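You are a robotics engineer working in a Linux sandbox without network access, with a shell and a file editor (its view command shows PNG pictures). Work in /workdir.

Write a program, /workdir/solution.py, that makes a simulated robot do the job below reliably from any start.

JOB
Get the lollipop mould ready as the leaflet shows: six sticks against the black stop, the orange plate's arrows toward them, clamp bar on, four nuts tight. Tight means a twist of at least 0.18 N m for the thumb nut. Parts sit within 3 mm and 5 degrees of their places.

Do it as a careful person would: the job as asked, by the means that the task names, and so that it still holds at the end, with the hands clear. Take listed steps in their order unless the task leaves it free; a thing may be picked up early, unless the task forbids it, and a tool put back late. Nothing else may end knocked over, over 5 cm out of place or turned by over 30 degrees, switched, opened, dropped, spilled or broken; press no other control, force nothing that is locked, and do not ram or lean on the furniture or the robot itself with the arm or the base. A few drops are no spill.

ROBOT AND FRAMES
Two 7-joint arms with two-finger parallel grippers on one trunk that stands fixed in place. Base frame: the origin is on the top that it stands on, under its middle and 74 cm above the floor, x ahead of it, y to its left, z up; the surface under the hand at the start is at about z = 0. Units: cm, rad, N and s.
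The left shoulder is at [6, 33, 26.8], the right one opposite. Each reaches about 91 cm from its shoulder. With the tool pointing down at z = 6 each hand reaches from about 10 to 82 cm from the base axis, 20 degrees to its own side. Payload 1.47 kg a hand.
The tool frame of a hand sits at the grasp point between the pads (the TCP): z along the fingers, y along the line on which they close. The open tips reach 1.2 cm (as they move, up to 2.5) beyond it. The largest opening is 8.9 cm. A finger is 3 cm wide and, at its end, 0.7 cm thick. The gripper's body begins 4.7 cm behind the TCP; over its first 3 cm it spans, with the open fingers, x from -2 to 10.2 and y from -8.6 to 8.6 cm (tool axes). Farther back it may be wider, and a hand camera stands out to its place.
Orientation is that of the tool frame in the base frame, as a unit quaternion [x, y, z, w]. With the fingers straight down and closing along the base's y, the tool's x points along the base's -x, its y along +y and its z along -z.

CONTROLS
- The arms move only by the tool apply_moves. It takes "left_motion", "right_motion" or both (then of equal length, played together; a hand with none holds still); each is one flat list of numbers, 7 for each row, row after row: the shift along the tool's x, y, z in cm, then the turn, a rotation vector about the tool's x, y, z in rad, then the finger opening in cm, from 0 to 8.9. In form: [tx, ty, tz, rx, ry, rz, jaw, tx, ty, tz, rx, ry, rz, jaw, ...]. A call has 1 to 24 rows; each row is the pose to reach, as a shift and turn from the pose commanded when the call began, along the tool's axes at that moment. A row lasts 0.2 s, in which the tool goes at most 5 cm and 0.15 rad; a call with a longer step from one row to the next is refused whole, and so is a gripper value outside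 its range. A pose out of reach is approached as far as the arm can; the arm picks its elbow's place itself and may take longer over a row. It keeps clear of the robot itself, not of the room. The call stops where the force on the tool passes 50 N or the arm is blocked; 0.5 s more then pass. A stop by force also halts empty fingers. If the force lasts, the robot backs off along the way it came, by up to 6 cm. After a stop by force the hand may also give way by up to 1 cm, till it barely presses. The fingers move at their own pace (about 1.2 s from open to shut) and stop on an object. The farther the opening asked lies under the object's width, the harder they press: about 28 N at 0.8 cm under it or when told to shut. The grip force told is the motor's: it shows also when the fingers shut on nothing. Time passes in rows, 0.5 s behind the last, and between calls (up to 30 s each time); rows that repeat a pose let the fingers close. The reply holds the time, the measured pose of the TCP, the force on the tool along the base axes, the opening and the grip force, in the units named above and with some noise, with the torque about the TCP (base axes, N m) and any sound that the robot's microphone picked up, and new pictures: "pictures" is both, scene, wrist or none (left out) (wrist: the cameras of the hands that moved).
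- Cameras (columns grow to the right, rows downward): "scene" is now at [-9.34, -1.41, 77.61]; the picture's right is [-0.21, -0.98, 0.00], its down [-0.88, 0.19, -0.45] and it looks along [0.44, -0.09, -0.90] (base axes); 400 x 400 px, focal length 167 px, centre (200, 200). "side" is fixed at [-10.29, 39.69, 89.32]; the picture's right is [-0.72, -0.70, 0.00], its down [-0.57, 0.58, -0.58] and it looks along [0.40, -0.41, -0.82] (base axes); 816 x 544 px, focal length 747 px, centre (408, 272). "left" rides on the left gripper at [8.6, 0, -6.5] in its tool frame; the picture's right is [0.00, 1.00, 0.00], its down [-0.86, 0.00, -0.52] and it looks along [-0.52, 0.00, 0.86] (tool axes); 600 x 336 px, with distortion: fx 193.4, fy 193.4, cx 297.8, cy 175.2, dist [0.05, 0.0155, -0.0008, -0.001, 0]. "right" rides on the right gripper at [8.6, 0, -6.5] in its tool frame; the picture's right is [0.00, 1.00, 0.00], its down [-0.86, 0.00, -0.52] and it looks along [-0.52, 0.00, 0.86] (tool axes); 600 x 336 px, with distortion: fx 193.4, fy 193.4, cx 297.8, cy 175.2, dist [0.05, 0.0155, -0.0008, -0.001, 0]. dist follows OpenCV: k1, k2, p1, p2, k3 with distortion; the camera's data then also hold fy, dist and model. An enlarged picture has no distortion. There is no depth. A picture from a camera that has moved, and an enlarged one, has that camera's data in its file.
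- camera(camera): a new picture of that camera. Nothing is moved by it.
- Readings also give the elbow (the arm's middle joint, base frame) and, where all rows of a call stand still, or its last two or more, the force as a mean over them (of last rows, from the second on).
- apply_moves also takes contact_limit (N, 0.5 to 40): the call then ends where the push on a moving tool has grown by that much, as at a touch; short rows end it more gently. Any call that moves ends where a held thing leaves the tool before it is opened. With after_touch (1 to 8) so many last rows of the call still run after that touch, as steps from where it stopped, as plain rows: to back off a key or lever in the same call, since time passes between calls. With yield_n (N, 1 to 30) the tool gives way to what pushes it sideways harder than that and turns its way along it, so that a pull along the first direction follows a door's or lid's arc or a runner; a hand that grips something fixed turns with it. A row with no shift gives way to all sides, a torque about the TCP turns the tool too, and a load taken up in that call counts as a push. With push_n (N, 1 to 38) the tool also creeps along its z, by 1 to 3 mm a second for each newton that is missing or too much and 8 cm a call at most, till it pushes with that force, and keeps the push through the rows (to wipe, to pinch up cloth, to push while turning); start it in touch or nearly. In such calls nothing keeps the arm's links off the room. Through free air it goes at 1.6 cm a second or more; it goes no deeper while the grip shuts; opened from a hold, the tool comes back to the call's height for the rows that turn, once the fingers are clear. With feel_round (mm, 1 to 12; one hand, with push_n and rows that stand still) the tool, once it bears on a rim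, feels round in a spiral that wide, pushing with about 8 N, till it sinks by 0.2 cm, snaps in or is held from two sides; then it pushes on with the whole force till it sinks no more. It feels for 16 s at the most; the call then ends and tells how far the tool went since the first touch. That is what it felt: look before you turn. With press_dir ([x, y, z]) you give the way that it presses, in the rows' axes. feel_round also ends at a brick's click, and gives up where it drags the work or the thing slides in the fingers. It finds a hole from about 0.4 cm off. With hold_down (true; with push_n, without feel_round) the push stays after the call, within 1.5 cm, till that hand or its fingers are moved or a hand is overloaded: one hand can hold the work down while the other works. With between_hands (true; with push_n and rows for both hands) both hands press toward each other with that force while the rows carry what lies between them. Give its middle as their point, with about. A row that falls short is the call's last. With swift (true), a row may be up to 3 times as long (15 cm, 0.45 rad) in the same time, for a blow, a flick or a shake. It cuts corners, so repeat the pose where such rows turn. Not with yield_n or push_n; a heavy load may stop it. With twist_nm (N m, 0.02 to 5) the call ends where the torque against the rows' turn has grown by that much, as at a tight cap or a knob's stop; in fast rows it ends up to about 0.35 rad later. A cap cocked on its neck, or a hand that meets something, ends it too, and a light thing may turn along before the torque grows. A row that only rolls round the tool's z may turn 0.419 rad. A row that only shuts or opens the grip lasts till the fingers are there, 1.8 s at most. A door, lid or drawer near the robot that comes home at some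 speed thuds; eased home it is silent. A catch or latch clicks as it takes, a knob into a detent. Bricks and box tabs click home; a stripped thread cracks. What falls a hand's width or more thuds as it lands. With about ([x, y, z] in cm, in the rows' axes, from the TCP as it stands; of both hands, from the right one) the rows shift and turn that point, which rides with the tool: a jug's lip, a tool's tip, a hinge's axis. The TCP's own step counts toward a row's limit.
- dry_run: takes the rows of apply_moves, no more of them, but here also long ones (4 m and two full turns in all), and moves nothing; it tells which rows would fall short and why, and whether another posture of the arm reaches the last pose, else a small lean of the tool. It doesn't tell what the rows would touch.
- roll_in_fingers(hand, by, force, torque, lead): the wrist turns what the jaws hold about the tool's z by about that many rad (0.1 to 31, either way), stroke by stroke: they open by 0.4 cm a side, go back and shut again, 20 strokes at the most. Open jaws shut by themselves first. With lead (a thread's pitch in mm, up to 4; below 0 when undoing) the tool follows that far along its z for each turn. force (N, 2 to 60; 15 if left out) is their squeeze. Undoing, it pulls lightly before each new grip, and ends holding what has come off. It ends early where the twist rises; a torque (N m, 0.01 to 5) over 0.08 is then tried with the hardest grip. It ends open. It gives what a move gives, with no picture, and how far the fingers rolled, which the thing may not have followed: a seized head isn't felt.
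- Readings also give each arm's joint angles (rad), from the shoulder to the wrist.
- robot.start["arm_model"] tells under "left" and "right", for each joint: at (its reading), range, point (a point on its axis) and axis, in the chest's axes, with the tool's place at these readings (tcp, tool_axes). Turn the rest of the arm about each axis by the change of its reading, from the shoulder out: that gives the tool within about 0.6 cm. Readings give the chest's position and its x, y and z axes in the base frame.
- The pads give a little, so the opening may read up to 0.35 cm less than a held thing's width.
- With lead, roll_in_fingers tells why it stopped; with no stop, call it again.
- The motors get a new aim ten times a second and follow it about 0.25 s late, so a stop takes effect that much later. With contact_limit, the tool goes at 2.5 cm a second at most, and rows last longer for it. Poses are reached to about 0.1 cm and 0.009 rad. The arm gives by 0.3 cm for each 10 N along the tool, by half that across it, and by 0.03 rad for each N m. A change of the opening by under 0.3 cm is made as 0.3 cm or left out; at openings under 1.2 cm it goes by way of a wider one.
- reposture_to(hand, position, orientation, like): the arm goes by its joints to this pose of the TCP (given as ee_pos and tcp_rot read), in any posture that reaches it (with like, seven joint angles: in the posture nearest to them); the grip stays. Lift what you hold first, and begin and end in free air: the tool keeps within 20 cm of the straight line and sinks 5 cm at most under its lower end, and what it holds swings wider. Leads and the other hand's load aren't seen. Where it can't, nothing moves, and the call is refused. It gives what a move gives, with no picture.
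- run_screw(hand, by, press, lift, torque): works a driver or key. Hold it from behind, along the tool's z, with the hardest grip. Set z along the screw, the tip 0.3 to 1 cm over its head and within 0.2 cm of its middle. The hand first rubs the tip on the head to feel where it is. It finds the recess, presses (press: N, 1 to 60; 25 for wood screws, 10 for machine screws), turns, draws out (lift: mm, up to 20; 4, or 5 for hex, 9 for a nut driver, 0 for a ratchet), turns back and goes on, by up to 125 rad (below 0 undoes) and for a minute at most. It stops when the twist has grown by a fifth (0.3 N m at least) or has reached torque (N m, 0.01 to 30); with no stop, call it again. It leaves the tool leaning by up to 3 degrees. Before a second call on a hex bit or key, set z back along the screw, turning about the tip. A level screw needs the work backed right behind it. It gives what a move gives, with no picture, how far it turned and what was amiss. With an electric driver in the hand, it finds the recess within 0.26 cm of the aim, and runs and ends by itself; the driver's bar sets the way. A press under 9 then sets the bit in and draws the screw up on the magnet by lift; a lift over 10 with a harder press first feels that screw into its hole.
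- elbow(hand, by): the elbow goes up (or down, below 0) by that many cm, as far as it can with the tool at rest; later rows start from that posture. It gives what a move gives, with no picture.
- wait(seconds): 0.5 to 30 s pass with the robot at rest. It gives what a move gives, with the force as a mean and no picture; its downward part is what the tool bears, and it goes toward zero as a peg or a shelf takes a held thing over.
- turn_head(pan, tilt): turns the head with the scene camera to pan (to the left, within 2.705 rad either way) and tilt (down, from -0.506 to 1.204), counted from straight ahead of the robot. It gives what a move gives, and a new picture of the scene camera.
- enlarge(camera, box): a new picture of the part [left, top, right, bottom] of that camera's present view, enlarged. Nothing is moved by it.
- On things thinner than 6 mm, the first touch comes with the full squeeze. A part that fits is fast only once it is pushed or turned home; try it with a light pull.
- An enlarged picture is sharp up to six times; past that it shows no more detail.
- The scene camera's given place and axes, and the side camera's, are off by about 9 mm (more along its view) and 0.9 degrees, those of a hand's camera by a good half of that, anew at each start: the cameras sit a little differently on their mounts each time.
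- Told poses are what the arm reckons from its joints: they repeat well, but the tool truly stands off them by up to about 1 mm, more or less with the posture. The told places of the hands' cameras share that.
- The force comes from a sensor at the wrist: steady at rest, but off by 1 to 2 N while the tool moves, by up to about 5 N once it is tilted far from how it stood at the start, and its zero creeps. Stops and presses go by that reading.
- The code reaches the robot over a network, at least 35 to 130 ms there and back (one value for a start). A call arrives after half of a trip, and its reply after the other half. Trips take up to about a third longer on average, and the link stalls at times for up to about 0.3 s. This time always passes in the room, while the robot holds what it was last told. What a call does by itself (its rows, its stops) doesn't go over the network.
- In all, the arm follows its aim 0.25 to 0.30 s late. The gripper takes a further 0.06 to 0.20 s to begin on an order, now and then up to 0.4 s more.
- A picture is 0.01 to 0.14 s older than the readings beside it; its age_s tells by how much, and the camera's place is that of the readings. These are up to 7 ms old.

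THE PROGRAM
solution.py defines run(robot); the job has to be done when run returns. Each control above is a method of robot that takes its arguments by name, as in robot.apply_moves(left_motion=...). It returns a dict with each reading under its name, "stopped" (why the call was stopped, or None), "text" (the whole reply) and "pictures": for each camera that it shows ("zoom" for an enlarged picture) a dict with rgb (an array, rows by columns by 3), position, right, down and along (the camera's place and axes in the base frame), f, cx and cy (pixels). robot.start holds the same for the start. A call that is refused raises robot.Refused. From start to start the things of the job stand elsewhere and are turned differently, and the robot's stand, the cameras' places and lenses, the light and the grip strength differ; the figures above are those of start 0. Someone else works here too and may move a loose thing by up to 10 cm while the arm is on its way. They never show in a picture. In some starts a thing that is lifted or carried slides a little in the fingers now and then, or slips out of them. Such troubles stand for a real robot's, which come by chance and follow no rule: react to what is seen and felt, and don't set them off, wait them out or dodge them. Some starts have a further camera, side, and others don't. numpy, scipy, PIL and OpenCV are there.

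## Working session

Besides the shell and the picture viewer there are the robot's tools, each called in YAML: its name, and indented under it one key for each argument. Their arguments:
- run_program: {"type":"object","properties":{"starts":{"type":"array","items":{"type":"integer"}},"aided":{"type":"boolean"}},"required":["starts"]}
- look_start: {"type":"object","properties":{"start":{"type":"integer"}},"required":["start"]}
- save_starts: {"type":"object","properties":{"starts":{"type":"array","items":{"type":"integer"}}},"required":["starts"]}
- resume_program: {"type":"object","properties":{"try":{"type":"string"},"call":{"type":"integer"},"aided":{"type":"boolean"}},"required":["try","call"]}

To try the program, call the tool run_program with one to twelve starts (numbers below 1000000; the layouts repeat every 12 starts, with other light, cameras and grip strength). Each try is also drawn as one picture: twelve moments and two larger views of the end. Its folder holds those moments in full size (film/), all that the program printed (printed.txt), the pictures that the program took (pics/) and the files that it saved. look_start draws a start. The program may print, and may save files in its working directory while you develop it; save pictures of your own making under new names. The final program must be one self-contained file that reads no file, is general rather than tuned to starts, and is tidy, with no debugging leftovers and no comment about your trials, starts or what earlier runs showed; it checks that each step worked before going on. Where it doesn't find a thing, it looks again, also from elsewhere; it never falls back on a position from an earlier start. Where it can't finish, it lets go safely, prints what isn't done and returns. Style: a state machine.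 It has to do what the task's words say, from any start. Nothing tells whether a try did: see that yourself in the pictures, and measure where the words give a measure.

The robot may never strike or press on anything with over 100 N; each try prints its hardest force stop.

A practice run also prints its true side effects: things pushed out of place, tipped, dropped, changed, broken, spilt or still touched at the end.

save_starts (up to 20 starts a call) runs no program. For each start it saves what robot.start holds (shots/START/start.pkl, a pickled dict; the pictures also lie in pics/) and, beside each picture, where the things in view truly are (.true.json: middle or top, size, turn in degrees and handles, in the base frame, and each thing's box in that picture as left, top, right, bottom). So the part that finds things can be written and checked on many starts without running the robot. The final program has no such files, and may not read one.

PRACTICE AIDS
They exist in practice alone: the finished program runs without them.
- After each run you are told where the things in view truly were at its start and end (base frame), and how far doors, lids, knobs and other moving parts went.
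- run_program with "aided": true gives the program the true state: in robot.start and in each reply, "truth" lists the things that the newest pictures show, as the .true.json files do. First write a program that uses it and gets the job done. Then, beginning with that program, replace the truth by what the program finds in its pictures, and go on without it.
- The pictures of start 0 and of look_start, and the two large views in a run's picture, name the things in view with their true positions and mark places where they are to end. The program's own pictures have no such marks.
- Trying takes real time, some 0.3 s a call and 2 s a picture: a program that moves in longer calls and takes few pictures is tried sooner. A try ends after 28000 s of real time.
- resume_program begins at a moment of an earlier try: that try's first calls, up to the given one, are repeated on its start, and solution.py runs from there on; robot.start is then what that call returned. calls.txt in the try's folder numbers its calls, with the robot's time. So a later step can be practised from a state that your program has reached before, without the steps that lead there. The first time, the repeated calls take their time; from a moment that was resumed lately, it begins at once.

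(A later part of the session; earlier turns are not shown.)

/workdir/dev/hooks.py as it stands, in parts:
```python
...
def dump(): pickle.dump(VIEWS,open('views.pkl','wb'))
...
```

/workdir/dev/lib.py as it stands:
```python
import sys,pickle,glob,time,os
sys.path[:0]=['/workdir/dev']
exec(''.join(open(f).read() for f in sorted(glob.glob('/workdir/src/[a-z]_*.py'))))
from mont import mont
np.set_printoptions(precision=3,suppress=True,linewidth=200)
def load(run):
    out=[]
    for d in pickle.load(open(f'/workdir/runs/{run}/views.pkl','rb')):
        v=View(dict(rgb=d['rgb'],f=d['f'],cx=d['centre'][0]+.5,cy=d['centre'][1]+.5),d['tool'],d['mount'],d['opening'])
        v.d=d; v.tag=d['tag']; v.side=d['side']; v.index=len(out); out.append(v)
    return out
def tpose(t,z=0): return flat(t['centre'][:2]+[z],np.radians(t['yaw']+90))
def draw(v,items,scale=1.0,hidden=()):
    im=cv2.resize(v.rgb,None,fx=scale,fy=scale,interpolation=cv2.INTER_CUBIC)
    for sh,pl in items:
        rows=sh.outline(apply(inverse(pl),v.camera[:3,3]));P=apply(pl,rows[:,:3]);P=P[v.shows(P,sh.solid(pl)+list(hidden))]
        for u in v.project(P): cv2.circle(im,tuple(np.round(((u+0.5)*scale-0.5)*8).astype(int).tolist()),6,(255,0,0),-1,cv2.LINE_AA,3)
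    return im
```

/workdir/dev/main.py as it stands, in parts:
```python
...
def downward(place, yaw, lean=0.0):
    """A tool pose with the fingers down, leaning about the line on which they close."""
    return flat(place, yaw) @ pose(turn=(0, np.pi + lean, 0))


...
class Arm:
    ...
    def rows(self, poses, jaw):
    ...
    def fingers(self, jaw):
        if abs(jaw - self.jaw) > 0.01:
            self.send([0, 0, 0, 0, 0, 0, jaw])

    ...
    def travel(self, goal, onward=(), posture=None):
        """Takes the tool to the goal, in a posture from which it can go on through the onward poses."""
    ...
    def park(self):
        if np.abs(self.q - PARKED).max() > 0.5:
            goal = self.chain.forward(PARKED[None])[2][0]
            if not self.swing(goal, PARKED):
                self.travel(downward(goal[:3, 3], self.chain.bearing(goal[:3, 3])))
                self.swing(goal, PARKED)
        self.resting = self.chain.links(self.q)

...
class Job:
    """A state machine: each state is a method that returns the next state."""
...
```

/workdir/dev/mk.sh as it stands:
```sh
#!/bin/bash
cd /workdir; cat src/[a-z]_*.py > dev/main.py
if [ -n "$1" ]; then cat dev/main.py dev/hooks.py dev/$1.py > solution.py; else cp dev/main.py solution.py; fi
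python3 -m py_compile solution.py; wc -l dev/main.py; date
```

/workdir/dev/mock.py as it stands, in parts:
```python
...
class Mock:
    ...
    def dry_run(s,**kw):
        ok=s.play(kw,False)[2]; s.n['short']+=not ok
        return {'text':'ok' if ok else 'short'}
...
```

```bash
cd /workdir; sed -n '/nut 2:approach/,$p' runs/014_start27/trace.txt | cut -c1-330 | head -30
```

```text
== nut 2:approach t=486 call=369
370 487.5 apply L1 [18.84,1.82,11.98] y47.0 l0.01 w3.76 g0.0 F[0.3,0.2,0.3] T[-0.03,0.05,0.0] q[1.0,-0.3,0.2,2.7,0.1,0.8,-1.2] 
371 487.5 dry_r every row is in reach
372 489.8 apply L8 [14.83,8.94,11.94] y105.2 l-0.29 w3.76 g0.0 F[0.6,0.3,0.1] T[-0.03,0.06,0.04] q[0.8,-0.4,0.4,2.7,0.1,1.1,-0.2] 
374 490.9 enlar [232, 96, 350, 163] view72
375 492.0 apply L2 [9.91,7.7,11.98] y105.0 l-0.29 w3.76 g0.1 F[0.5,0.3,0.3] T[-0.05,0.05,0.03] q[0.9,-0.4,0.5,2.7,0.2,1.1,-0.1] 
377 493.0 enlar [173, 96, 291, 162] view73
   # fit nut [72, 73] sup 1.00 [14.76, 9.26, -0.02] y15.0 p0.000 r0.000 d [-0.0, 0.3, -1.2, 0.0, -0.0, 0.0]
   # true ([-0.08, -0.05, 0.07], -101.0)
== nut 2:pick t=493 call=377
378 494.4 apply L3 [14.85,9.0,4.94] y105.3 l-0.30 w3.76 g0.1 F[0.2,0.3,-0.2] T[-0.01,0.02,0.03] q[0.8,-0.1,0.5,2.7,0.1,0.8,-0.1] 
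379 496.4 apply L7 [14.83,8.99,3.05] y105.1 l-0.30 w3.76 g0.1 F[0.5,0.3,0.4] T[-0.04,0.05,0.04] q[0.7,-0.1,0.5,2.7,0.0,0.7,-0.1] 
380 497.8 apply L1 [14.82,8.99,3.05] y105.1 l-0.30 w2.6 g24.3 F[0.3,0.3,0.6] T[-0.04,0.05,0.04] q[0.7,-0.1,0.5,2.7,0.0,0.7,-0.1] 
381 498.8 apply L2 [14.8,8.96,8.61] y105.1 l-0.30 w2.6 g24.2 F[0.6,0.2,-0.2] T[-0.02,0.06,0.04] q[0.8,-0.3,0.5,2.7,0.1,1.0,-0.2] 
== nut 2:carry t=499 call=381
382 498.8 dry_r left hand would fall short: row 14, 15 (row 14: the arm would meet the other arm; short by 0.3 cm and 0.017 rad; no clear posture reaches the last pose from here)
383 498.8 dry_r left hand would fall short: row 24 (row 24: the arm would meet the robot's body; short by 0.3 cm and 0.0 rad; no clear posture reaches the last pose from here)
384 499.9 apply L1 [14.76,8.96,11.96] y105.1 l-0.30 w2.6 g24.0 F[0.6,0.4,-0.3] T[-0.03,0.06,0.04] q[0.8,-0.4,0.4,2.7,0.1,1.1,-0.2] 
385 502.7 repos L0 [10.41,-23.93,11.94] y-152.2 l-0.30 w2.6 g24.5 F[0.4,-0.1,0.0] T[0.03,0.02,-0.04] q[1.4,0.4,-0.0,1.9,0.4,0.8,1.6] 
386 503.5 apply L1 [10.43,-23.9,11.05] y-152.2 l-0.30 w2.6 g23.8 F[0.8,-0.3,0.1] T[0.04,0.06,-0.05] q[1.4,0.4,-0.0,1.9,0.4,0.8,1.6] 
   # TROUBLE carry the left hand was stopped on its way
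== nut 2:recover t=504 call=386
== nut 2:carry t=504 call=386
387 503.5 dry_r left hand would fall short: row 1, 2 (row 1: the arm would meet the other arm; short by 1.4 cm and 0.0 rad; no clear posture reaches the last pose from here)
388 503.5 dry_r left hand would fall short: row 21 (row 21: the arm would meet the robot's body; short by 2.5 cm and 0.0 rad; no clear posture reaches the last pose from here)
389 504.5 apply L1 [10.44,-23.85,11.92] y-152.2 l-0.30 w2.6 g23.8 F[0.4,-0.2,0.0] T[0.03,0.02,-0.04] q[1.4,0.4,-0.0,1.9,0.4,0.8,1.6] 
390 505.3 repos L0 [10.45,-23.88,12.02] y-152.2 l-0.30 w2.6 g23.8 F[0.2,-0.3,0.0] T[0.04,-0.01,-0.04] q[1.4,0.4,-0.0,1.9,0.4,0.8,1.6] 
391 506.1 apply L1 [10.35,-23.93,11.16] y-152.2 l-0.30 w2.6 g24.1 F[0.2,-0.3,0.0] T[0.03,0.0,-0.04] q[1.4,0.4,-0.0,1.9,0.4,0.8,1.6] 
   # TROUBLE carry the left hand was stopped on its way
== nut 2:recover t=506 call=391
```

```bash
cd /workdir; ls runs | tr '\n' ' '; ls runs/014_start24 | grep -v state_; grep -l roll_in runs/*/calls.txt; ls dev
```

```text
002_start0 003_start0 004_start0 005_start0 006_start1 006_start10 006_start2 006_start3 006_start6 006_start9 007_start6 008_start6 009_start12 009_start13 009_start14 009_start15 009_start16 009_start17 009_start18 009_start19 009_start20 009_start21 009_start22 009_start23 010_start24 010_start31 010_start34 011_start24 011_start27 011_start31 011_start34 012_start0 013_start24 013_start27 013_start31 013_start34 014_start24 014_start27 014_start31 014_start34 calls.txt
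film
film.png
pics
printed.txt
solution.py
trace.txt
views.pkl
runs/007_start6/calls.txt
runs/008_start6/calls.txt
b0.png
b1.png
b2.png
ed.py
efit.py
fit0.py
fit1.pkl
fit1.py
fit2.pkl
fit2.py
grid.py
hooks.py
kin0.py
kin1.py
kin2.py
kin3.py
lib.py
m1.png
m2.png
m3.png
main.py
mk.sh
mock.py
mont.py
mounts.pkl
o1.txt
o2.txt
ortho.py
scenes.png
showlog.py
summ.py
t_collect.py
t_dev.py
t_none.py
t_pos.py
tr.sh
truths.py
v1.py
v2.py
v3.py
v4.py
v5.py
v6.py
w1.py
w2.py
w3.py
w4.py
w5.py
w6.py
w7.py
w8.py
xlib.py
```

```bash
cd /workdir; grep -n roll_in runs/007_start6/calls.txt runs/008_start6/calls.txt | cut -c1-250; ls runs/007_start6 runs/008_start6; grep -n -i -A3 "roll" runs/008_start6/printed.txt | cut -c1-400 | head -60
```

```text
runs/007_start6/calls.txt:13:13 43.8 s roll_in_fingers
runs/007_start6/calls.txt:15:15 72.0 s roll_in_fingers
runs/007_start6/calls.txt:17:17 100.7 s roll_in_fingers
runs/007_start6/calls.txt:19:19 151.5 s roll_in_fingers
runs/007_start6/calls.txt:21:21 197.6 s roll_in_fingers
runs/007_start6/calls.txt:23:23 210.0 s roll_in_fingers
runs/007_start6/calls.txt:25:25 222.6 s roll_in_fingers
runs/007_start6/calls.txt:27:27 236.3 s roll_in_fingers
runs/007_start6/calls.txt:29:29 248.8 s roll_in_fingers
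runs/007_start6/calls.txt:31:31 262.7 s roll_in_fingers
runs/008_start6/calls.txt:13:13 43.8 s roll_in_fingers
runs/008_start6/calls.txt:15:15 72.0 s roll_in_fingers
runs/008_start6/calls.txt:17:17 100.7 s roll_in_fingers
runs/008_start6/calls.txt:19:19 151.5 s roll_in_fingers
runs/007_start6:
calls.txt
film
film.png
log.pkl
pics
printed.txt
solution.py

runs/008_start6:
calls.txt
film
film.png
pics
printed.txt
solution.py
```

```bash
cd /workdir; cat runs/007_start6/printed.txt | cut -c1-330 | head -70; grep -n -B3 -A8 roll_in runs/007_start6/solution.py | tail -40
```

```text
right [ 40. -45.  33.] err [-0.02  0.05 -0.01] [ 0.0024  0.0016 -0.0026] None [0.0, 0.1, -0.1] 8.88 [0.279, -0.466, -0.485, 2.136, -0.211, 1.429, -2.869]
left [25.2 12.9 10. ] err [-0.04  0.04 -0.03] [0.004 0.004 0.   ] None [0.0, 0.0, 0.1] 4.49 [1.587, -0.637, -0.864, 2.843, -0.639, 0.862, -1.855]
left [25.2 12.9  2.9] err [0.03 0.   0.03] [0.004 0.004 0.   ] None [0.0, 0.0, -0.1] 4.49 [1.772, -0.302, -1.124, 2.892, -0.635, 0.469, -1.894]
left [25.2 12.9  2.9] err [0.03 0.   0.03] [0.002 0.002 0.   ] None [0.1, 0.0, 0.0] 2.6 [1.77, -0.302, -1.122, 2.892, -0.635, 0.468, -1.892]
    9.7 [25.23, 12.9, 2.93] F [0.1, 0.0, 0.0] T [-0.01, 0.03, 0.0] w 2.6 27.6 j7 -1.892 stop None |  | keys []
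   NUT {'name': 'thumb nut', 'centre': [25.2, 12.9, 0.8], 'size': [2.6, 2.6, 1.5], 'yaw': -115.0, 'tilt': 0, 'foot_top_z': [0.0, 1.5]} [([26.2, -8.7, 2.0], -85.0)]
left [25.2 12.9  8.5] err [0.01 0.08 0.  ] [0.002 0.002 0.   ] None [0.2, 0.1, -0.5] 2.6 [1.606, -0.588, -0.909, 2.859, -0.661, 0.792, -1.854]
left [28.94  4.69  7.6 ] err [0.04 0.01 0.  ] [0. 0. 0.] None [0.1, 0.4, -0.4] 2.6 [2.08, -0.175, -1.22, 2.608, -0.288, 0.614, -2.037]
   NUT {'name': 'thumb nut', 'centre': [29.0, 4.7, 5.4], 'size': [2.6, 2.6, 1.5], 'yaw': -115.0, 'tilt': 0, 'foot_top_z': [4.6, 6.2]} [([26.2, -8.7, 2.0], -85.0)]
left [28.94  4.69  5.5 ] err [0.04 0.01 1.33] [0. 0. 0.] stopped in row 7 (left hand): the force on the tool changed by as much as was asked; the commanded pose now lies on the row's line, as far along as the tool got [0.5, 0.3, 0.5] 2.6 [2.124, -0.129, -1.262, 2.615, -0.227, 0.579, -2.084]
SHORT , tilt: [-0.26, 1.161]
stopped in row 7 (left hand): the force on the tool changed by as much as was asked; the commanded pose now lies on the row's line, as far along as the tool got
    14.6 [28.98, 4.7, 6.83] F [0.5, 0.3, 0.5] T [-0.03, 0.03, 0.0] w 2.6 28.3 j7 -2.084 stop stopped in row 7 (left hand): the force on the tool changed by as much as was asked; the commanded pose now lies on the row's line, as far along as the tool got |  stopped in row 7 (left hand): the force on the tool changed by as much as
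   NUT {'name': 'thumb nut', 'centre': [29.0, 4.7, 4.7], 'size': [2.6, 2.6, 1.5], 'yaw': -116.0, 'tilt': 0, 'foot_top_z': [3.9, 5.4]} [([26.2, -8.7, 2.0], -85.0)]
time: 43.8
left_ee_pos: [29.06, 4.8, 6.74]
left_tcp_rot: [-0.189, 0.982, 0.0, -0.001]
left_contact_force: [-0.2, 0.3, 0.0]
left_mean force: [0.01, 0.11, -0.09]
left_wrist_torque: [-0.05, -0.03, 0.0]
left_grip_width: 3.91
left_grip_force: 0.1
left_joint angles: [1.464, -0.049, -0.586, 2.62, -0.047, 0.564, -1.843]
left_elbow: [9.19, 30.4, 56.3]
right_ee_pos: [39.98, -44.95, 32.99]
right_tcp_rot: [0.2, 0.98, 0.001, -0.001]
right_contact_force: [0.1, 0.1, -0.1]
right_mean force: [0.11, 0.04, -0.09]
right_wrist_torque: [-0.01, 0.02, 0.0]
right_grip_width: 8.88
right_grip_force: 0.1
right_joint angles: [0.279, -0.466, -0.485, 2.136, -0.211, 1.429, -2.869]
right_elbow: [-2.0, -37.8, 55.1]
chest position: [0.0, -0.0, 26.79]
chest axes: [[1.0, 0.0, 0.0], [0.0, 1.0, 0.0], [0.0, 0.0, 1.0]]
head pan, tilt: [-0.26, 1.161]
fingers rolled: 6.283
strokes: 3
    43.8 [29.06, 4.8, 6.74] F [-0.2, 0.3, 0.0] T [-0.05, -0.03, 0.0] w 3.91 0.1 j7 -1.843 stop None |  fingers rolled: 6.283 strokes: 3 | keys ['fingers rolled', 'strokes']
   NUT {'name': 'thumb nut', 'centre': [29.0, 4.8, 4.3], 'size': [2.6, 2.6, 1.5], 'yaw': -85.0, 'tilt': 0, 'foot_top_z': [3.5, 5.0]} [([26.3, -8.5, 2.0], -86.0)]

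    72.0 [29.05, 4.78, 6.64] F [-0.1, 0.0, 0.1] T [0.0, 0.0, 0.0] w 3.84 0.1 j7 -1.862 stop None |  fingers rolled: 6.283 strokes: 3 | keys ['fingers rolled', 'strokes']
   NUT {'name': 'thumb nut', 'centre': [29.0, 4.8, 4.2], 'size': [2.6, 2.6, 1.5], 'yaw': -84.0, 'tilt': 0, 'foot_top_z': [3.4, 4.9]} [([26.3, -8.5, 2.0], -86.0)]

    100.7 [29.12, 4.82, 6.54] F [-0.2, 0.1, 0.1] T [-0.02, -0.01, 0.0] w 3.84 0.2 j7 -1.864 stop None |  fingers rolled: 6.283 strokes: 3 | keys ['fingers rolled', 'strokes']
   NUT {'name': 'thumb nut', 'centre': [29.0, 4.8, 4.1], 'size': [2.6, 2.6, 1.5], 'yaw': -82.0, 'tilt': 0, 'foot_top_z': [3.3, 4.8]} [([26.3, -8.5, 2.0], -86.0)]

    151.5 [29.03, 4.77, 6.34] F [-0.2, 0.2, 0.0] T [-0.04, -0.01, 0.0] w 3.84 0.0 j7 -1.854 stop None |  fingers rolled: 12.566 strokes: 5 | keys ['fingers rolled', 'strokes']
   NUT {'name': 'thumb nut', 'centre': [29.0, 4.8, 3.9], 'size': [2.6, 2.6, 1.5], 'yaw': -82.0, 'tilt': 0, 'foot_top_z': [3.1, 4.6]} [([26.3, -8.5, 2.0], -86.0)]

    197.6 [29.1, 4.78, 6.14] F [-0.2, 0.4, -0.1] T [-0.06, -0.01, 0.0] w 3.84 0.1 j7 0.709 stop the twist at the wrist rose to the torque asked for |  fingers rolled: 7.871 strokes: 5 stopped: the twist at the wrist rose to the torque asked for | keys ['fingers rolled', 'strokes']
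   NUT {'name': 'thumb nut', 'centre': [29.0, 4.8, 3.8], 'size': [2.6, 2.6, 1.5], 'yaw': -170.0, 'tilt': 0, 'foot_top_z': [3.0, 4.5]} [([26.3, -8.5, 2.0], -86.0)]

    210.0 [29.12, 4.78, 6.13] F [-0.1, 0.2, -0.2] T [-0.05, 0.0, 0.01] w 3.89 0.0 j7 0.693 stop the twist at the wrist rose to the torque asked for |  fingers rolled: 0.017 strokes: 2 stopped: the twist at the wrist rose to the torque asked for | keys ['fingers rolled', 'strokes']
   NUT {'name': 'thumb nut', 'centre': [29.0, 4.8, 3.8], 'size': [2.6, 2.6, 1.5], 'yaw': -170.0, 'tilt': 0, 'foot_top_z': [3.0, 4.5]} [([26.3, -8.5, 2.0], -86.0)]

    222.6 [29.14, 4.77, 6.11] F [-0.1, 0.0, -0.3] T [0.0, 0.0, 0.01] w 3.89 0.0 j7 0.632 stop the twist at the wrist rose to the torque asked for |  fingers rolled: 0.017 strokes: 2 stopped: the twist at the wrist rose to the torque asked for | keys ['fingers rolled', 'strokes']
   NUT {'name': 'thumb nut', 'centre': [29.0, 4.8, 3.8], 'size': [2.6, 2.6, 1.5], 'yaw': -170.0, 'tilt': 0, 'foot_top_z': [3.0, 4.5]} [([26.3, -8.5, 2.0], -86.0)]

    236.3 [29.13, 4.74, 6.1] F [-0.3, 0.2, -0.3] T [-0.03, -0.04, 0.0] w 3.84 0.0 j7 0.204 stop the twist at the wrist rose to the torque asked for |  fingers rolled: 0.367 strokes: 2 stopped: the twist at the wrist rose to the torque asked for | keys ['fingers rolled', 'strokes']
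   NUT {'name': 'thumb nut', 'centre': [29.0, 4.8, 3.8], 'size': [2.6, 2.6, 1.5], 'yaw': -170.0, 'tilt': 0, 'foot_top_z': [3.0, 4.5]} [([26.3, -8.5, 2.0], -86.0)]

    248.8 [29.13, 4.74, 6.09] F [0.0, 0.3, -0.3] T [-0.05, 0.02, 0.0] w 3.84 0.1 j7 0.171 stop the twist at the wrist rose to the torque asked for |  fingers rolled: 0.017 strokes: 2 stopped: the twist at the wrist rose to the torque asked for | keys ['fingers rolled', 'strokes']
   NUT {'name': 'thumb nut', 'centre': [29.0, 4.8, 3.8], 'size': [2.6, 2.6, 1.5], 'yaw': -170.0, 'tilt': 0, 'foot_top_z': [3.0, 4.5]} [([26.3, -8.5, 2.0], -86.0)]

    262.7 [29.08, 4.76, 6.09] F [-0.3, 0.3, -0.1] T [-0.06, -0.03, -0.01] w 3.84 0.0 j7 -0.319 stop the twist at the wrist rose to the torque asked for |  fingers rolled: 0.367 strokes: 2 stopped: the twist at the wrist rose to the torque asked for | keys ['fingers rolled', 'strokes']
   NUT {'name': 'thumb nut', 'centre': [29.0, 4.8, 3.8], 'size': [2.6, 2.6, 1.5], 'yaw': -170.0, 'tilt': 0, 'foot_top_z': [3.0, 4.5]} [([26.3, -8.5, 2.0], -86.0)]
55-    brief(L.go(s+[0,0,5.5],step=0.15,contact_limit=3)); nut(robot,s)
56-    L.zoom([200,170,400,282],'a')
57-    for i in range(10):
58:        rep=robot.roll_in_fingers(hand='left',by=6.28 if i<3 else 12.56,lead=1.0,torque=0.25)
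59-        print(rep['text'] if i==0 else '')
60-        brief(rep); nut(robot,s)
61-    L.zoom([200,170,400,282],'a')
62-    save()
```

```bash
cd /workdir; cat runs/008_start6/printed.txt | cut -c1-250 | head -70; tail -40 runs/008_start6/solution.py
```

```text
    154.0 [29.02, 4.77, 6.34] F [-0.1, 0.1, 0.3] T [-0.02, 0.01, 0.0] w 2.53 1.5 j7 -1.854 |  dt 3.1
    158.1 [29.01, 4.96, 6.32] F [-2.0, 6.4, 3.5] T [0.09, -0.02, -0.01] w 2.53 26.4 j7 -3.063 |  dt 13.0   NUT [29.0, 4.9, 3.8] 156.0 [3.1, 4.6] [([26.3, -8.4, 2.0], -86.0)]
    160.8 [29.0, 4.83, 6.25] F [-0.1, 0.1, 0.1] T [-0.02, 0.0, 0.0] w 3.45 0.1 j7 -0.768 |  dt 5.4
    162.3 [29.01, 4.88, 6.24] F [0.0, 3.6, 0.9] T [-0.06, 0.01, -0.03] w 2.6 17.6 j7 -0.768 |  dt 3.7
    164.1 [28.97, 4.83, 6.2] F [-2.5, 0.8, 0.4] T [0.0, 0.12, -0.01] w 2.6 17.4 j7 -3.061 |  dt 5.7   NUT [29.0, 4.9, 3.8] 25.0 [3.1, 4.6] [([26.3, -8.4, 2.0], -86.0)]
    166.7 [29.04, 4.84, 6.18] F [-0.1, 0.0, 0.0] T [-0.01, 0.01, 0.0] w 3.4 0.0 j7 -0.768 |  dt 4.4
    167.8 [29.02, 4.88, 6.28] F [-0.5, 3.3, 0.8] T [-0.01, -0.02, 0.0] w 2.55 18.2 j7 -0.766 |  dt 2.0
    169.6 [28.97, 4.85, 6.24] F [-2.5, 0.8, 0.2] T [0.05, 0.03, 0.01] w 2.55 17.7 j7 -3.06 |  dt 5.0   NUT [29.0, 4.9, 3.8] -108.0 [3.0, 4.5] [([26.3, -8.4, 2.0], -86.0)]
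    171.9 [29.02, 4.85, 6.21] F [-0.2, 0.1, 0.0] T [-0.02, 0.0, 0.0] w 3.4 0.1 j7 -0.764 |  dt 3.3
    173.0 [28.99, 4.89, 6.21] F [-1.1, 2.1, -0.1] T [0.02, 0.02, -0.02] w 2.55 3.5 j7 -0.771 |  dt 1.7
    174.1 [29.0, 4.88, 6.2] F [-2.6, 1.7, 0.4] T [0.02, 0.03, 0.02] w 2.53 2.8 j7 -0.871 |  dt 2.4   NUT [29.0, 4.9, 3.8] -109.0 [3.0, 4.5] [([26.3, -8.4, 2.0], -86.0)]
    175.2 [29.01, 4.88, 6.2] F [-2.4, 1.2, 0.0] T [0.03, 0.05, 0.01] w 2.53 3.2 j7 -0.967 |  dt 2.6   NUT [29.0, 4.9, 3.8] -114.0 [3.0, 4.5] [([26.3, -8.4, 2.0], -86.0)]
    176.4 [29.0, 4.89, 6.2] F [-0.5, 0.4, -0.2] T [-0.04, 0.03, 0.02] w 2.53 3.0 j7 -1.07 |  dt 2.9   NUT [29.0, 4.9, 3.8] -120.0 [3.0, 4.5] [([26.3, -8.4, 2.0], -86.0)]
    177.5 [29.0, 4.88, 6.2] F [-0.4, 0.0, 0.4] T [-0.03, -0.01, 0.02] w 2.53 2.5 j7 -1.164 |  dt 3.0   NUT [29.0, 4.9, 3.8] -126.0 [3.0, 4.5] [([26.3, -8.4, 2.0], -86.0)]
    178.7 [29.0, 4.88, 6.19] F [-0.6, 0.1, -0.3] T [0.01, -0.05, 0.01] w 2.53 2.8 j7 -1.262 |  dt 2.9   NUT [29.0, 4.9, 3.8] -131.0 [3.0, 4.5] [([26.3, -8.4, 2.0], -86.0)]
    179.8 [29.0, 4.88, 6.19] F [0.0, 0.1, 0.2] T [-0.03, 0.06, 0.02] w 2.53 3.3 j7 -1.365 |  dt 3.0   NUT [29.0, 4.9, 3.8] -137.0 [3.0, 4.5] [([26.3, -8.4, 2.0], -86.0)]
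    181.0 [29.0, 4.88, 6.19] F [-0.1, -0.3, -0.1] T [0.01, 0.0, 0.01] w 2.53 2.9 j7 -1.459 |  dt 2.5   NUT [29.0, 4.9, 3.8] -142.0 [3.0, 4.5] [([26.3, -8.4, 2.0], -86.0)]
    182.8 [29.04, 4.86, 6.18] F [0.1, 0.0, 0.1] T [0.01, -0.05, 0.02] w 2.55 17.0 j7 -1.562 |  dt 3.9   NUT [29.0, 4.9, 3.8] -145.0 [3.0, 4.5] [([26.3, -8.4, 2.0], -86.0)]
    184.0 [29.04, 4.86, 6.18] F [-0.6, -0.5, 0.3] T [0.11, -0.05, 0.12] w 2.55 27.2 j7 -1.663 |  dt 2.6   NUT [29.0, 4.9, 3.8] -151.0 [3.0, 4.5] [([26.3, -8.4, 2.0], -86.0)]
    185.1 [29.03, 4.86, 6.18] F [-0.4, 0.2, 0.2] T [-0.07, 0.03, 0.17] w 2.55 26.8 j7 -1.759 |  dt 2.5   NUT [29.0, 4.9, 3.8] -156.0 [3.0, 4.5] [([26.3, -8.4, 2.0], -86.0)]
    186.3 [29.03, 4.85, 6.18] F [-0.2, 0.0, 0.3] T [-0.01, 0.07, 0.17] w 2.55 26.3 j7 -1.855 |  dt 2.4   NUT [29.0, 4.9, 3.8] -162.0 [3.0, 4.5] [([26.3, -8.4, 2.0], -86.0)]
    187.4 [29.02, 4.85, 6.17] F [-0.7, -0.2, 0.3] T [-0.03, -0.01, 0.23] w 2.55 27.1 j7 -1.958 |  dt 3.4   NUT [29.0, 4.9, 3.8] -168.0 [3.0, 4.5] [([26.3, -8.4, 2.0], -86.0)]
    188.6 [29.02, 4.84, 6.17] F [-0.2, -0.5, 0.1] T [-0.01, 0.0, 0.22] w 2.55 27.6 j7 -2.054 |  dt 2.5   NUT [29.0, 4.9, 3.8] -170.0 [3.0, 4.5] [([26.3, -8.4, 2.0], -86.0)]
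    190.3 [29.02, 4.83, 6.17] F [-0.1, 0.1, -0.1] T [-0.05, 0.05, 0.09] w 2.6 17.2 j7 -2.159 |  dt 3.8   NUT [29.0, 4.9, 3.8] -170.0 [3.0, 4.5] [([26.3, -8.4, 2.0], -86.0)]
    191.4 [29.02, 4.82, 6.17] F [0.0, -0.3, 0.1] T [-0.01, 0.06, 0.07] w 2.6 17.1 j7 -2.26 |  dt 2.2   NUT [29.0, 4.9, 3.8] -170.0 [3.0, 4.5] [([26.3, -8.4, 2.0], -86.0)]
    192.6 [29.01, 4.83, 6.16] F [0.0, 0.3, 0.2] T [-0.06, 0.03, -0.01] w 2.55 15.9 j7 -2.361 |  dt 2.4   NUT [29.0, 4.9, 3.8] -170.0 [3.0, 4.5] [([26.3, -8.4, 2.0], -86.0)]
    193.8 [29.01, 4.82, 6.16] F [-0.2, 0.1, 0.0] T [-0.05, 0.02, 0.19] w 2.53 26.4 j7 -2.457 |  dt 2.6   NUT [29.0, 4.9, 3.8] -170.0 [3.0, 4.5] [([26.3, -8.4, 2.0], -86.0)]
    195.5 [29.0, 4.83, 6.16] F [-0.5, 0.2, 0.4] T [0.0, 0.04, 0.13] w 2.55 16.0 j7 -2.56 |  dt 4.6   NUT [29.0, 4.9, 3.8] -170.0 [3.0, 4.5] [([26.3, -8.4, 2.0], -86.0)]
    196.6 [29.0, 4.81, 6.16] F [-0.3, -0.1, -0.1] T [-0.04, 0.03, 0.1] w 2.6 16.1 j7 -2.656 |  dt 2.8   NUT [29.0, 4.9, 3.8] -170.0 [3.0, 4.5] [([26.3, -8.4, 2.0], -86.0)]
    197.8 [28.99, 4.81, 6.15] F [-0.4, 0.5, 0.1] T [-0.02, 0.02, 0.07] w 2.6 16.3 j7 -2.754 |  dt 2.6   NUT [29.0, 4.9, 3.8] -170.0 [3.0, 4.5] [([26.3, -8.4, 2.0], -86.0)]
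    198.9 [28.99, 4.81, 6.15] F [-0.1, 0.0, 0.1] T [-0.05, 0.04, 0.0] w 2.55 16.1 j7 -2.861 |  dt 2.9   NUT [29.0, 4.9, 3.8] -170.0 [3.0, 4.5] [([26.3, -8.4, 2.0], -86.0)]
    200.7 [28.99, 4.82, 6.16] F [-2.4, 1.6, -0.2] T [-0.05, 0.03, 0.08] w 2.53 26.2 j7 -2.958 |  dt 3.3   NUT [29.0, 4.9, 3.8] -170.0 [3.0, 4.5] [([26.3, -8.4, 2.0], -86.0)]
        print(s.h,np.round(p,2),'err',np.round(m-p,2),np.round((Rm*R.inv()).as_rotvec(),4),rep['stopped'],rep[s.h+'_contact_force'],rep[s.h+'_grip_width'],rep[s.h+'_joint angles'])
        if rep['stopped'] or np.linalg.norm(m-p)>0.3 or (Rm*R.inv()).magnitude()>0.02: s.p=m; s.R=Rm; print('SHORT',rep['text'].split('head pan')[-1])
        return rep
    def look(s,target,dist,yaw,pitch=0,roll=0):
        R=down(yaw,pitch,roll)
        cam=np.array(target)-dist*R.apply([-0.5165,0,0.8562])
        return s.go(cam-R.apply([8.6,0,-6.5]),R)
    def zoom(s,box,tag=''):
        rep=s.r.enlarge(camera=s.h,box=[int(b) for b in box])
        LOG.append(dict(tag=tag,hand=s.h,pic=rep['pictures']['zoom'],box=box,rep={k:v for k,v in s.rep.items() if k not in('pictures',)}))
        return rep
    def cam(s,tag=''):
        rep=s.r.camera(camera=s.h)
        LOG.append(dict(tag=tag,hand=s.h,pic=rep['pictures'][s.h],box=None,rep={k:v for k,v in s.rep.items() if k not in('pictures',)}))
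        return rep
def brief(rep,h='left'):
    t=rep['text']
    print('   ',round(rep['time'],1),rep[h+'_ee_pos'],'F',rep[h+'_contact_force'],'T',rep[h+'_wrist_torque'],'w',rep[h+'_grip_width'],rep[h+'_grip_force'],'j7',rep[h+'_joint angles'][6],'|',t.split('head pan')[-1][22:].replace('\n',' ')[:200],end='')
def nut(robot,p):
    rep=robot.enlarge(camera='left',box=[200,170,400,282])
    rep=robot.camera(camera='left') if 'truth' not in rep else rep
    n=[t for t in rep['truth'] if 'nut' in t['name']]
    n=min(n,key=lambda t:np.hypot(*(np.array(t['centre'][:2])-p[:2])))
    print('   NUT',n['centre'],n['yaw'],n['foot_top_z'], [ (t['centre'],t['yaw']) for t in rep['truth'] if 'base' in t['name']])
def run(robot):
    import time
    robot.start=robot.wait(seconds=0.5)
    s=np.array([29,4.8])
    def mv(rows,**kw):
        t=time.time(); r=robot.apply_moves(left_motion=[float(x) for x in np.ravel(rows)],**kw); brief(r); print(' dt',round(time.time()-t,1),end=''); return r
    def roll(a,jaw,step,dz=0): 
        n=int(np.ceil(abs(a)/step)); return [[0,0,dz*(i+1)/n,0,0,a*(i+1)/n,jaw] for i in range(n)]
    hold=lambda j:[[0,0,0,0,0,0,j]]
    for k in range(3):
        mv(hold(2.45)); print()
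        mv(roll(2.3,2.45,0.4,0.0366),twist_nm=0.08); nut(robot,s)
        mv(hold(3.4)+roll(-2.3,3.4,0.4)); print()
    mv(hold(2.45)); print()
    for k in range(22):
        r=mv(roll(0.1,2.45,0.05)); nut(robot,s)
```

```bash
cd /workdir; ls runs/014_start27/film; cat runs/014_start27/printed.txt; cat dev/truths.py | head -20; cat dev/mock.py | head -80
```

```text
00_0s.png
01_26s.png
02_52s.png
03_81s.png
04_103s.png
05_129s.png
06_161s.png
07_206s.png
08_261s.png
09_351s.png
10_434s.png
11_525s.png
nut 2: the left hand was stopped on its way
nut 2: the left hand was stopped on its way
nut 2: the left hand was stopped on its way
Not done: nut 2, nut 3, nut 4
sim 525s real 603s
import json,glob,numpy as np
def things(s):
    out={}
    for f in glob.glob(f'/workdir/shots/{s}/pics/*.true.json'):
        for t in json.load(open(f))['things']:
            out[(t['name'],tuple(t['centre']))]=t
    return list(out.values())
def mould(s):
    t=[t for t in things(s) if 'base' in t['name']][0]
    return np.array(t['centre'][:2]),np.radians(t['yaw']+90)
def rot(a): return np.array([[np.cos(a),-np.sin(a)],[np.sin(a),np.cos(a)]])
if __name__=='__main__':
    for s in range(12):
        c,a=mould(s)
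        o=f'{s:2d} '
        for X in(-3.9,3.9):
            for Y in(-13.1,13.1):
                p=c+rot(a)@[X,Y]
                o+=f'({p[0]:5.1f},{p[1]:5.1f}) L{np.hypot(*(p-[6,33])):3.0f} R{np.hypot(*(p-[6,-33])):4.1f} M{np.hypot(*p):3.0f} | '
        print(o)
import lib,sys
from lib import *
from truths import things
class Refused(Exception): pass
class Mock:
    Refused=Refused
    def __init__(s,n):
        s.start=pickle.load(open(f'/workdir/shots/{n}/start.pkl','rb')); s.t=0; s.log=[]
        s.ch={h:Chain(s.start['arm_model'][h],np.array(s.start['chest position'])) for h in('left','right')}
        s.q={h:np.array(s.start[h+'_joint angles']) for h in s.ch}; s.w={h:8.9 for h in s.ch}; s.tz=0; s.turn=0; s.n={'r':0,'a':0,'short':0}
    def T(s,h): return s.ch[h].forward(s.q[h][None])[2][0]
    def rep(s,stopped=None):
        r={'stopped':stopped,'text':''}
        for h in s.ch:
            T=s.T(h); r.update({h+'_ee_pos':T[:3,3],h+'_tcp_rot':Rotation.from_matrix(T[:3,:3]).as_quat(),h+'_joint angles':s.q[h],h+'_grip_width':s.w[h],h+'_contact_force':[0,0,0],h+'_wrist_torque':[0,0,s.tz]})
        return r
    def play(s,kw,check):
        h='left' if 'left_motion' in kw else 'right'; rows=np.reshape(kw[h+'_motion'],(-1,7)); T=s.T(h); q=s.q[h]; A=pose(kw.get('about',(0,0,0))); last=T; ok=True
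        assert len(rows)<=24,len(rows)
        for r in rows:
            G=T@A@pose(r[:3],r[3:6])@inverse(A)
            if check: assert gap(G,last)<5.001 and angle_between(G,last)<(0.419 if abs(r[3])+abs(r[4])<1e-9 else 0.1501),(gap(G,last),angle_between(G,last))
            last=G; q,re=s.ch[h].solve(G[None],q[None],8); q=q[0]; ok&=bool(re[0]) and s.ch[h].slack(q[None])[0]>0
        return h,q,ok,rows
    def wait(s,seconds): s.t+=seconds; return s.rep()
    def dry_run(s,**kw):
        ok=s.play(kw,False)[2]; s.n['short']+=not ok
        return {'text':'ok' if ok else 'short'}
    def apply_moves(s,**kw):
        h,q,ok,rows=s.play(kw,True); s.q[h]=q; s.t+=0.6+0.2*len(rows); s.n['a']+=1
        j=rows[-1,6]; w=s.job.part.size[0] if s.job.todo else 0; s.w[h]=max(j,w) if j<w else j
        if j>2.6: s.tz=0
        if 'twist_nm' in kw:
            s.turn+=np.linalg.norm(rows[-1,3:6])
            if s.turn>40: s.tz=0.22; s.turn=0; return s.rep('twist')
        return s.rep()
    def reposture_to(s,hand,position,like,orientation):
        q=np.array(like); s.t+=0.6+np.abs(q-s.q[hand]).max()/0.75; s.q[hand]=q; s.n['r']+=1; return s.rep()
class FFit:
    def __init__(s,shape,guess,*a,**k): s.place=guess; s.support=1
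lib.Fit=FFit
Arm.look=lambda s,p=None:None
Plate.by_arrows=lambda s,p,v:p
def go(n):
    T=things(n%12); r=Mock(n); J=Job(r); r.job=J
    def sight(views,part):
        nm={MOULD:'mould base',STICK:'lollipop stick',PLATE:'top plate',BAR:'clamp bar',NUT:'thumb nut'}[part]
        return [FFit(None,spun(tpose(t,part.rest_height),np.pi/2*(part is STICK))) for t in T if nm in t['name']]
    lib.sightings=sight; lib.true_mount=lambda f,t:(t,J.mould,0)
    o=[]
    cg=J.choose_grip; cs=J.choose_sweep
    def g(h): x=cg(h); o.append(f"{J.step.name[0]}{x[0].side[0].upper()}{lean_of(x[1]):.1f}".replace('-0.0','').replace('0.0','')); return x
    def w(): x=cs(); o.append(f"[{x[0].side[0].upper()}{x[1][0]} {x[1][1]-x[1][2]:.1f}]"); return x
    J.choose_grip=g; J.choose_sweep=w
    t0=time.time(); J.run(); print(n,f'sim {r.t:.0f} cpu {time.time()-t0:.0f}',r.n,' '.join(o))
for n in map(int,sys.argv[1:]): go(n)
```

View /workdir/runs/014_start27/film.png

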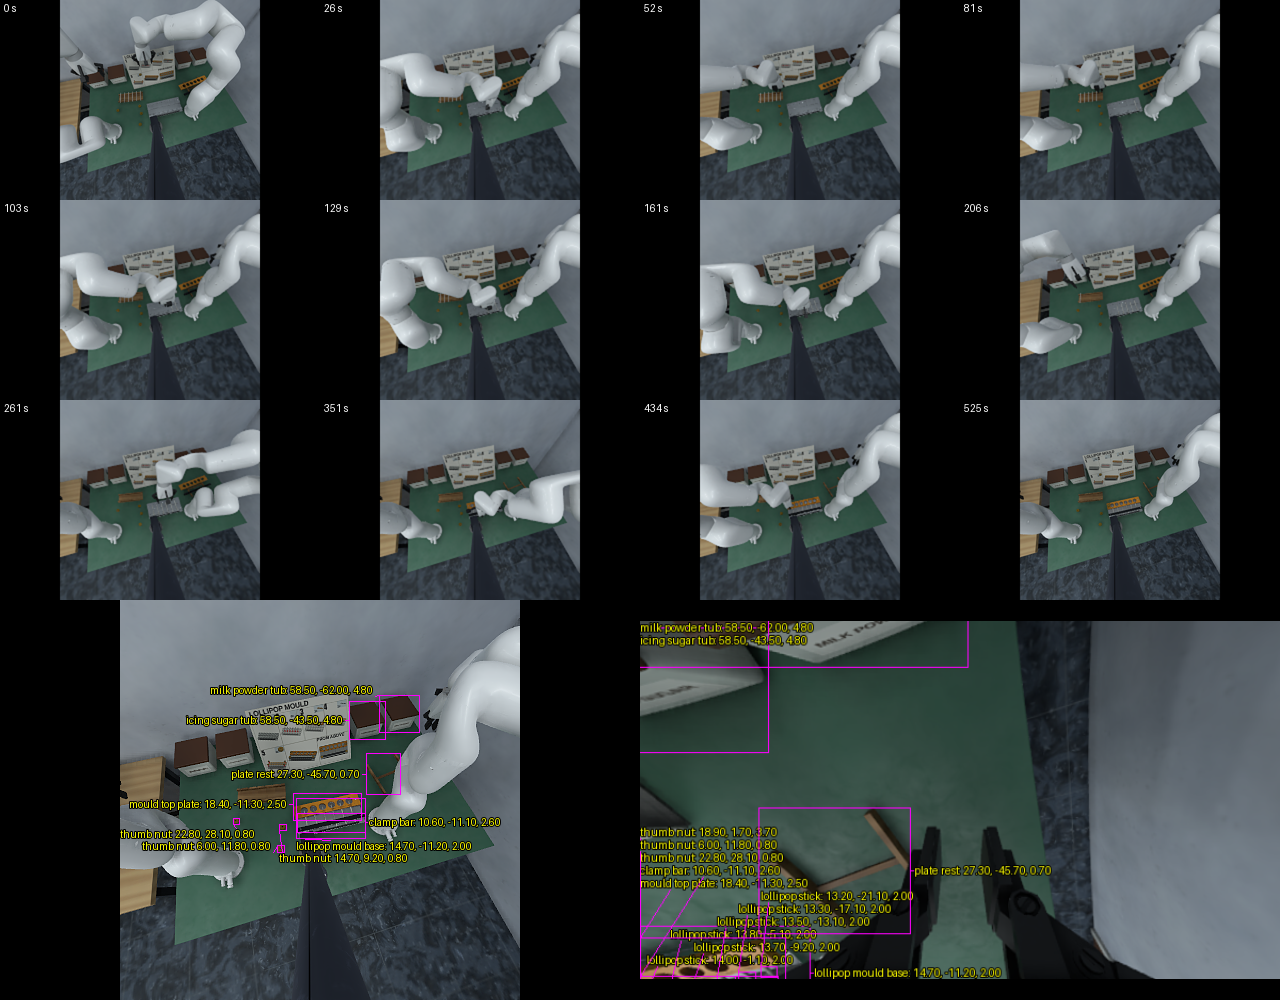

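```bash
cd /workdir; python3 dev/truths.py; cat > dev/t_map.py <<'E'

import re
def run(robot):
    t0=time.time()
    J=Job(robot); L,R=J.left,J.right
    L.park(); R.park(); out=[]
    def scan(arm,centre,phi,z,yaw,lean,jaw,d0,d1,tag):
        u=np.array([np.cos(phi),np.sin(phi)])
        ds=np.r_[d0+6,np.linspace(d0,d1,23)]
        P=[downward((*(centre+d*u),z),yaw,lean) for d in ds]
        try: t=robot.dry_run(**{arm.side+'_motion':arm.rows(P,jaw)})['text']
        except robot.Refused as e: t='REFUSED '+str(e)
        out.append(dict(tag=tag,side=arm.side,centre=centre,phi=phi,z=z,yaw=yaw,lean=lean,jaw=jaw,ds=ds,text=t,q=arm.q.copy(),oq=arm.other.q.copy()))
    L.fingers(3.5)
    for y0 in np.radians([-45,45,135,225]):
        try: L.travel(downward((24,-12,14),y0))
        except Trouble as e: print(y0,e); continue
        for dy in np.radians([-45,-30,-15,0,15,30]):
            for lean in (0,-0.3,-0.5,0.3,0.5):
                for z in (5.8,9,12):
                    scan(L,np.array([6,-33.]),np.radians(62),z,y0+dy,lean,3.5,18,7,'other')
            for lean in (0,-0.3):
                for z in (2.8,9):
                    scan(L,np.array([0,0.]),np.radians(-20),z,y0+dy,lean,3.5,20,3,'mast')
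            scan(L,np.array([6,-33.]),np.radians(62),5.8,y0+dy,0,1.6,18,7,'otherjaw')
            scan(L,np.array([6,-33.]),np.radians(30),5.8,y0+dy,0,3.5,18,7,'otherphi')
        print(y0,time.time()-t0)
    pickle.dump(out,open('map.pkl','wb'))
E
dev/mk.sh t_map
```

```text
 0 ( 14.6,-21.5) L 55 R14.3 M 26 | ( 15.0,  4.7) L 30 R38.7 M 16 | ( 22.4,-21.7) L 57 R19.9 M 31 | ( 22.8,  4.5) L 33 R41.1 M 23 | 
 1 ( 12.6,-15.8) L 49 R18.4 M 20 | ( 17.1, 10.0) L 26 R44.4 M 20 | ( 20.3,-17.2) L 52 R21.3 M 27 | ( 24.8,  8.6) L 31 R45.7 M 26 | 
 2 ( 14.3,-16.9) L 51 R18.1 M 22 | ( 18.4,  8.9) L 27 R43.7 M 20 | ( 22.0,-18.1) L 54 R21.8 M 29 | ( 26.1,  7.7) L 32 R45.4 M 27 | 
 3 ( 10.2,-24.2) L 57 R 9.8 M 26 | ( 11.2,  2.0) L 31 R35.4 M 11 | ( 18.0,-24.4) L 59 R14.8 M 30 | ( 19.0,  1.8) L 34 R37.1 M 19 | 
 4 ( 14.8,-26.4) L 60 R11.1 M 30 | ( 15.8, -0.2) L 35 R34.2 M 16 | ( 22.6,-26.6) L 62 R17.8 M 35 | ( 23.6, -0.4) L 38 R37.0 M 24 | 
 5 ( 13.3,-17.3) L 51 R17.3 M 22 | ( 10.6,  8.7) L 25 R42.0 M 14 | ( 21.0,-16.5) L 52 R22.3 M 27 | ( 18.3,  9.5) L 26 R44.3 M 21 | 
 6 ( 23.5,-22.1) L 58 R20.6 M 32 | ( 21.2,  4.0) L 33 R40.0 M 22 | ( 31.2,-21.4) L 60 R27.8 M 38 | ( 28.9,  4.7) L 36 R44.1 M 29 | 
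 7 ( 23.0,-23.4) L 59 R19.6 M 33 | ( 19.8,  2.6) L 33 R38.2 M 20 | ( 30.8,-22.4) L 61 R26.9 M 38 | ( 27.6,  3.6) L 36 R42.5 M 28 | 
 8 ( 19.5,-18.2) L 53 R20.0 M 27 | ( 24.0,  7.6) L 31 R44.4 M 25 | ( 27.2,-19.6) L 57 R25.1 M 33 | ( 31.7,  6.2) L 37 R46.9 M 32 | 
 9 ( 21.3,-22.0) L 57 R18.8 M 31 | ( 17.6,  3.9) L 31 R38.7 M 18 | ( 29.0,-20.9) L 59 R26.0 M 36 | ( 25.3,  5.0) L 34 R42.7 M 26 | 
10 ( 14.9,  2.1) L 32 R36.2 M 15 | ( 17.6, 28.1) L 13 R62.2 M 33 | ( 22.6,  1.3) L 36 R38.1 M 23 | ( 25.3, 27.3) L 20 R63.3 M 37 | 
11 ( 23.8,-23.6) L 59 R20.1 M 34 | ( 19.7,  2.2) L 34 R37.8 M 20 | ( 31.5,-22.4) L 61 R27.6 M 39 | ( 27.4,  3.4) L 36 R42.3 M 28 | 
1416 dev/main.py
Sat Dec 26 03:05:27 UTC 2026
```

run_program:
  starts: [27]

```text
start 27: the program ran to its end; ended at 68 s after 517 calls; force stops 0; side effects: none; picture: runs/015_start27/film.png
truly, at the start (base frame, cm): lollipop mould base middle [14.6, -11.2, 2.0], turned -92.0 degrees; lollipop stick middle [33.9, 24.5, 1.9], turned -98.0 degrees; lollipop stick middle [33.4, 21.0, 1.9], turned -98.0 degrees; lollipop stick middle [32.8, 17.4, 1.9], turned -98.0 degrees; lollipop stick middle [32.3, 13.8, 1.9], turned -98.0 degrees; lollipop stick middle [31.8, 10.3, 1.9], turned -98.0 degrees; lollipop stick middle [31.3, 6.7, 1.9], turned -98.0 degrees; mould top plate middle [31.3, -45.2, 1.9], turned -82.0 degrees; clamp bar middle [23.3, -46.3, 1.8], turned -82.0 degrees; thumb nut middle [22.8, 28.1, 0.8], turned -113.0 degrees; thumb nut middle [6.0, 11.8, 0.8], turned -51.0 degrees; thumb nut middle [14.7, 9.2, 0.8], turned -101.0 degrees; thumb nut middle [21.6, 9.3, 0.8], turned -98.0 degrees; mould leaflet middle [50.2, -9.6, 13.3], turned -90.0 degrees; stick rest middle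 [32.6, 15.6, 1.1], turned -98.0 degrees; cocoa butter tub middle [58.5, 23.5, 4.8], turned -90.0 degrees
truly, at the end (base frame, cm): lollipop mould base middle [14.6, -11.2, 2.0], turned -92.0 degrees; lollipop stick middle [33.9, 24.5, 1.9], turned -98.0 degrees; lollipop stick middle [33.4, 21.0, 1.9], turned -98.0 degrees; lollipop stick middle [32.8, 17.4, 1.9], turned -98.0 degrees; lollipop stick middle [32.3, 13.8, 1.9], turned -98.0 degrees; lollipop stick middle [31.8, 10.3, 1.9], turned -98.0 degrees; lollipop stick middle [31.3, 6.7, 1.9], turned -98.0 degrees; mould top plate middle [31.3, -45.2, 1.9], turned -82.0 degrees; clamp bar middle [23.3, -46.3, 1.8], turned -82.0 degrees; thumb nut middle [22.8, 28.1, 0.8], turned -113.0 degrees; thumb nut middle [6.0, 11.8, 0.8], turned -51.0 degrees; thumb nut middle [14.7, 9.2, 0.8], turned -101.0 degrees; thumb nut middle [21.6, 9.3, 0.8], turned -98.0 degrees; milk powder tub middle [58.5, -62.0, 4.8], turned -90.0 degrees; mould leaflet middle [50.2, -9.6, 13.3], turned -90.0 degrees; plate rest middle [27.3, -45.7, 0.7], turned -82.0 degrees
-0.7853981633974483 91.72584962844849
0.7853981633974483 176.04945135116577
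2.356194490192345 257.70150351524353
3.9269908169872414 339.2222275733948
```

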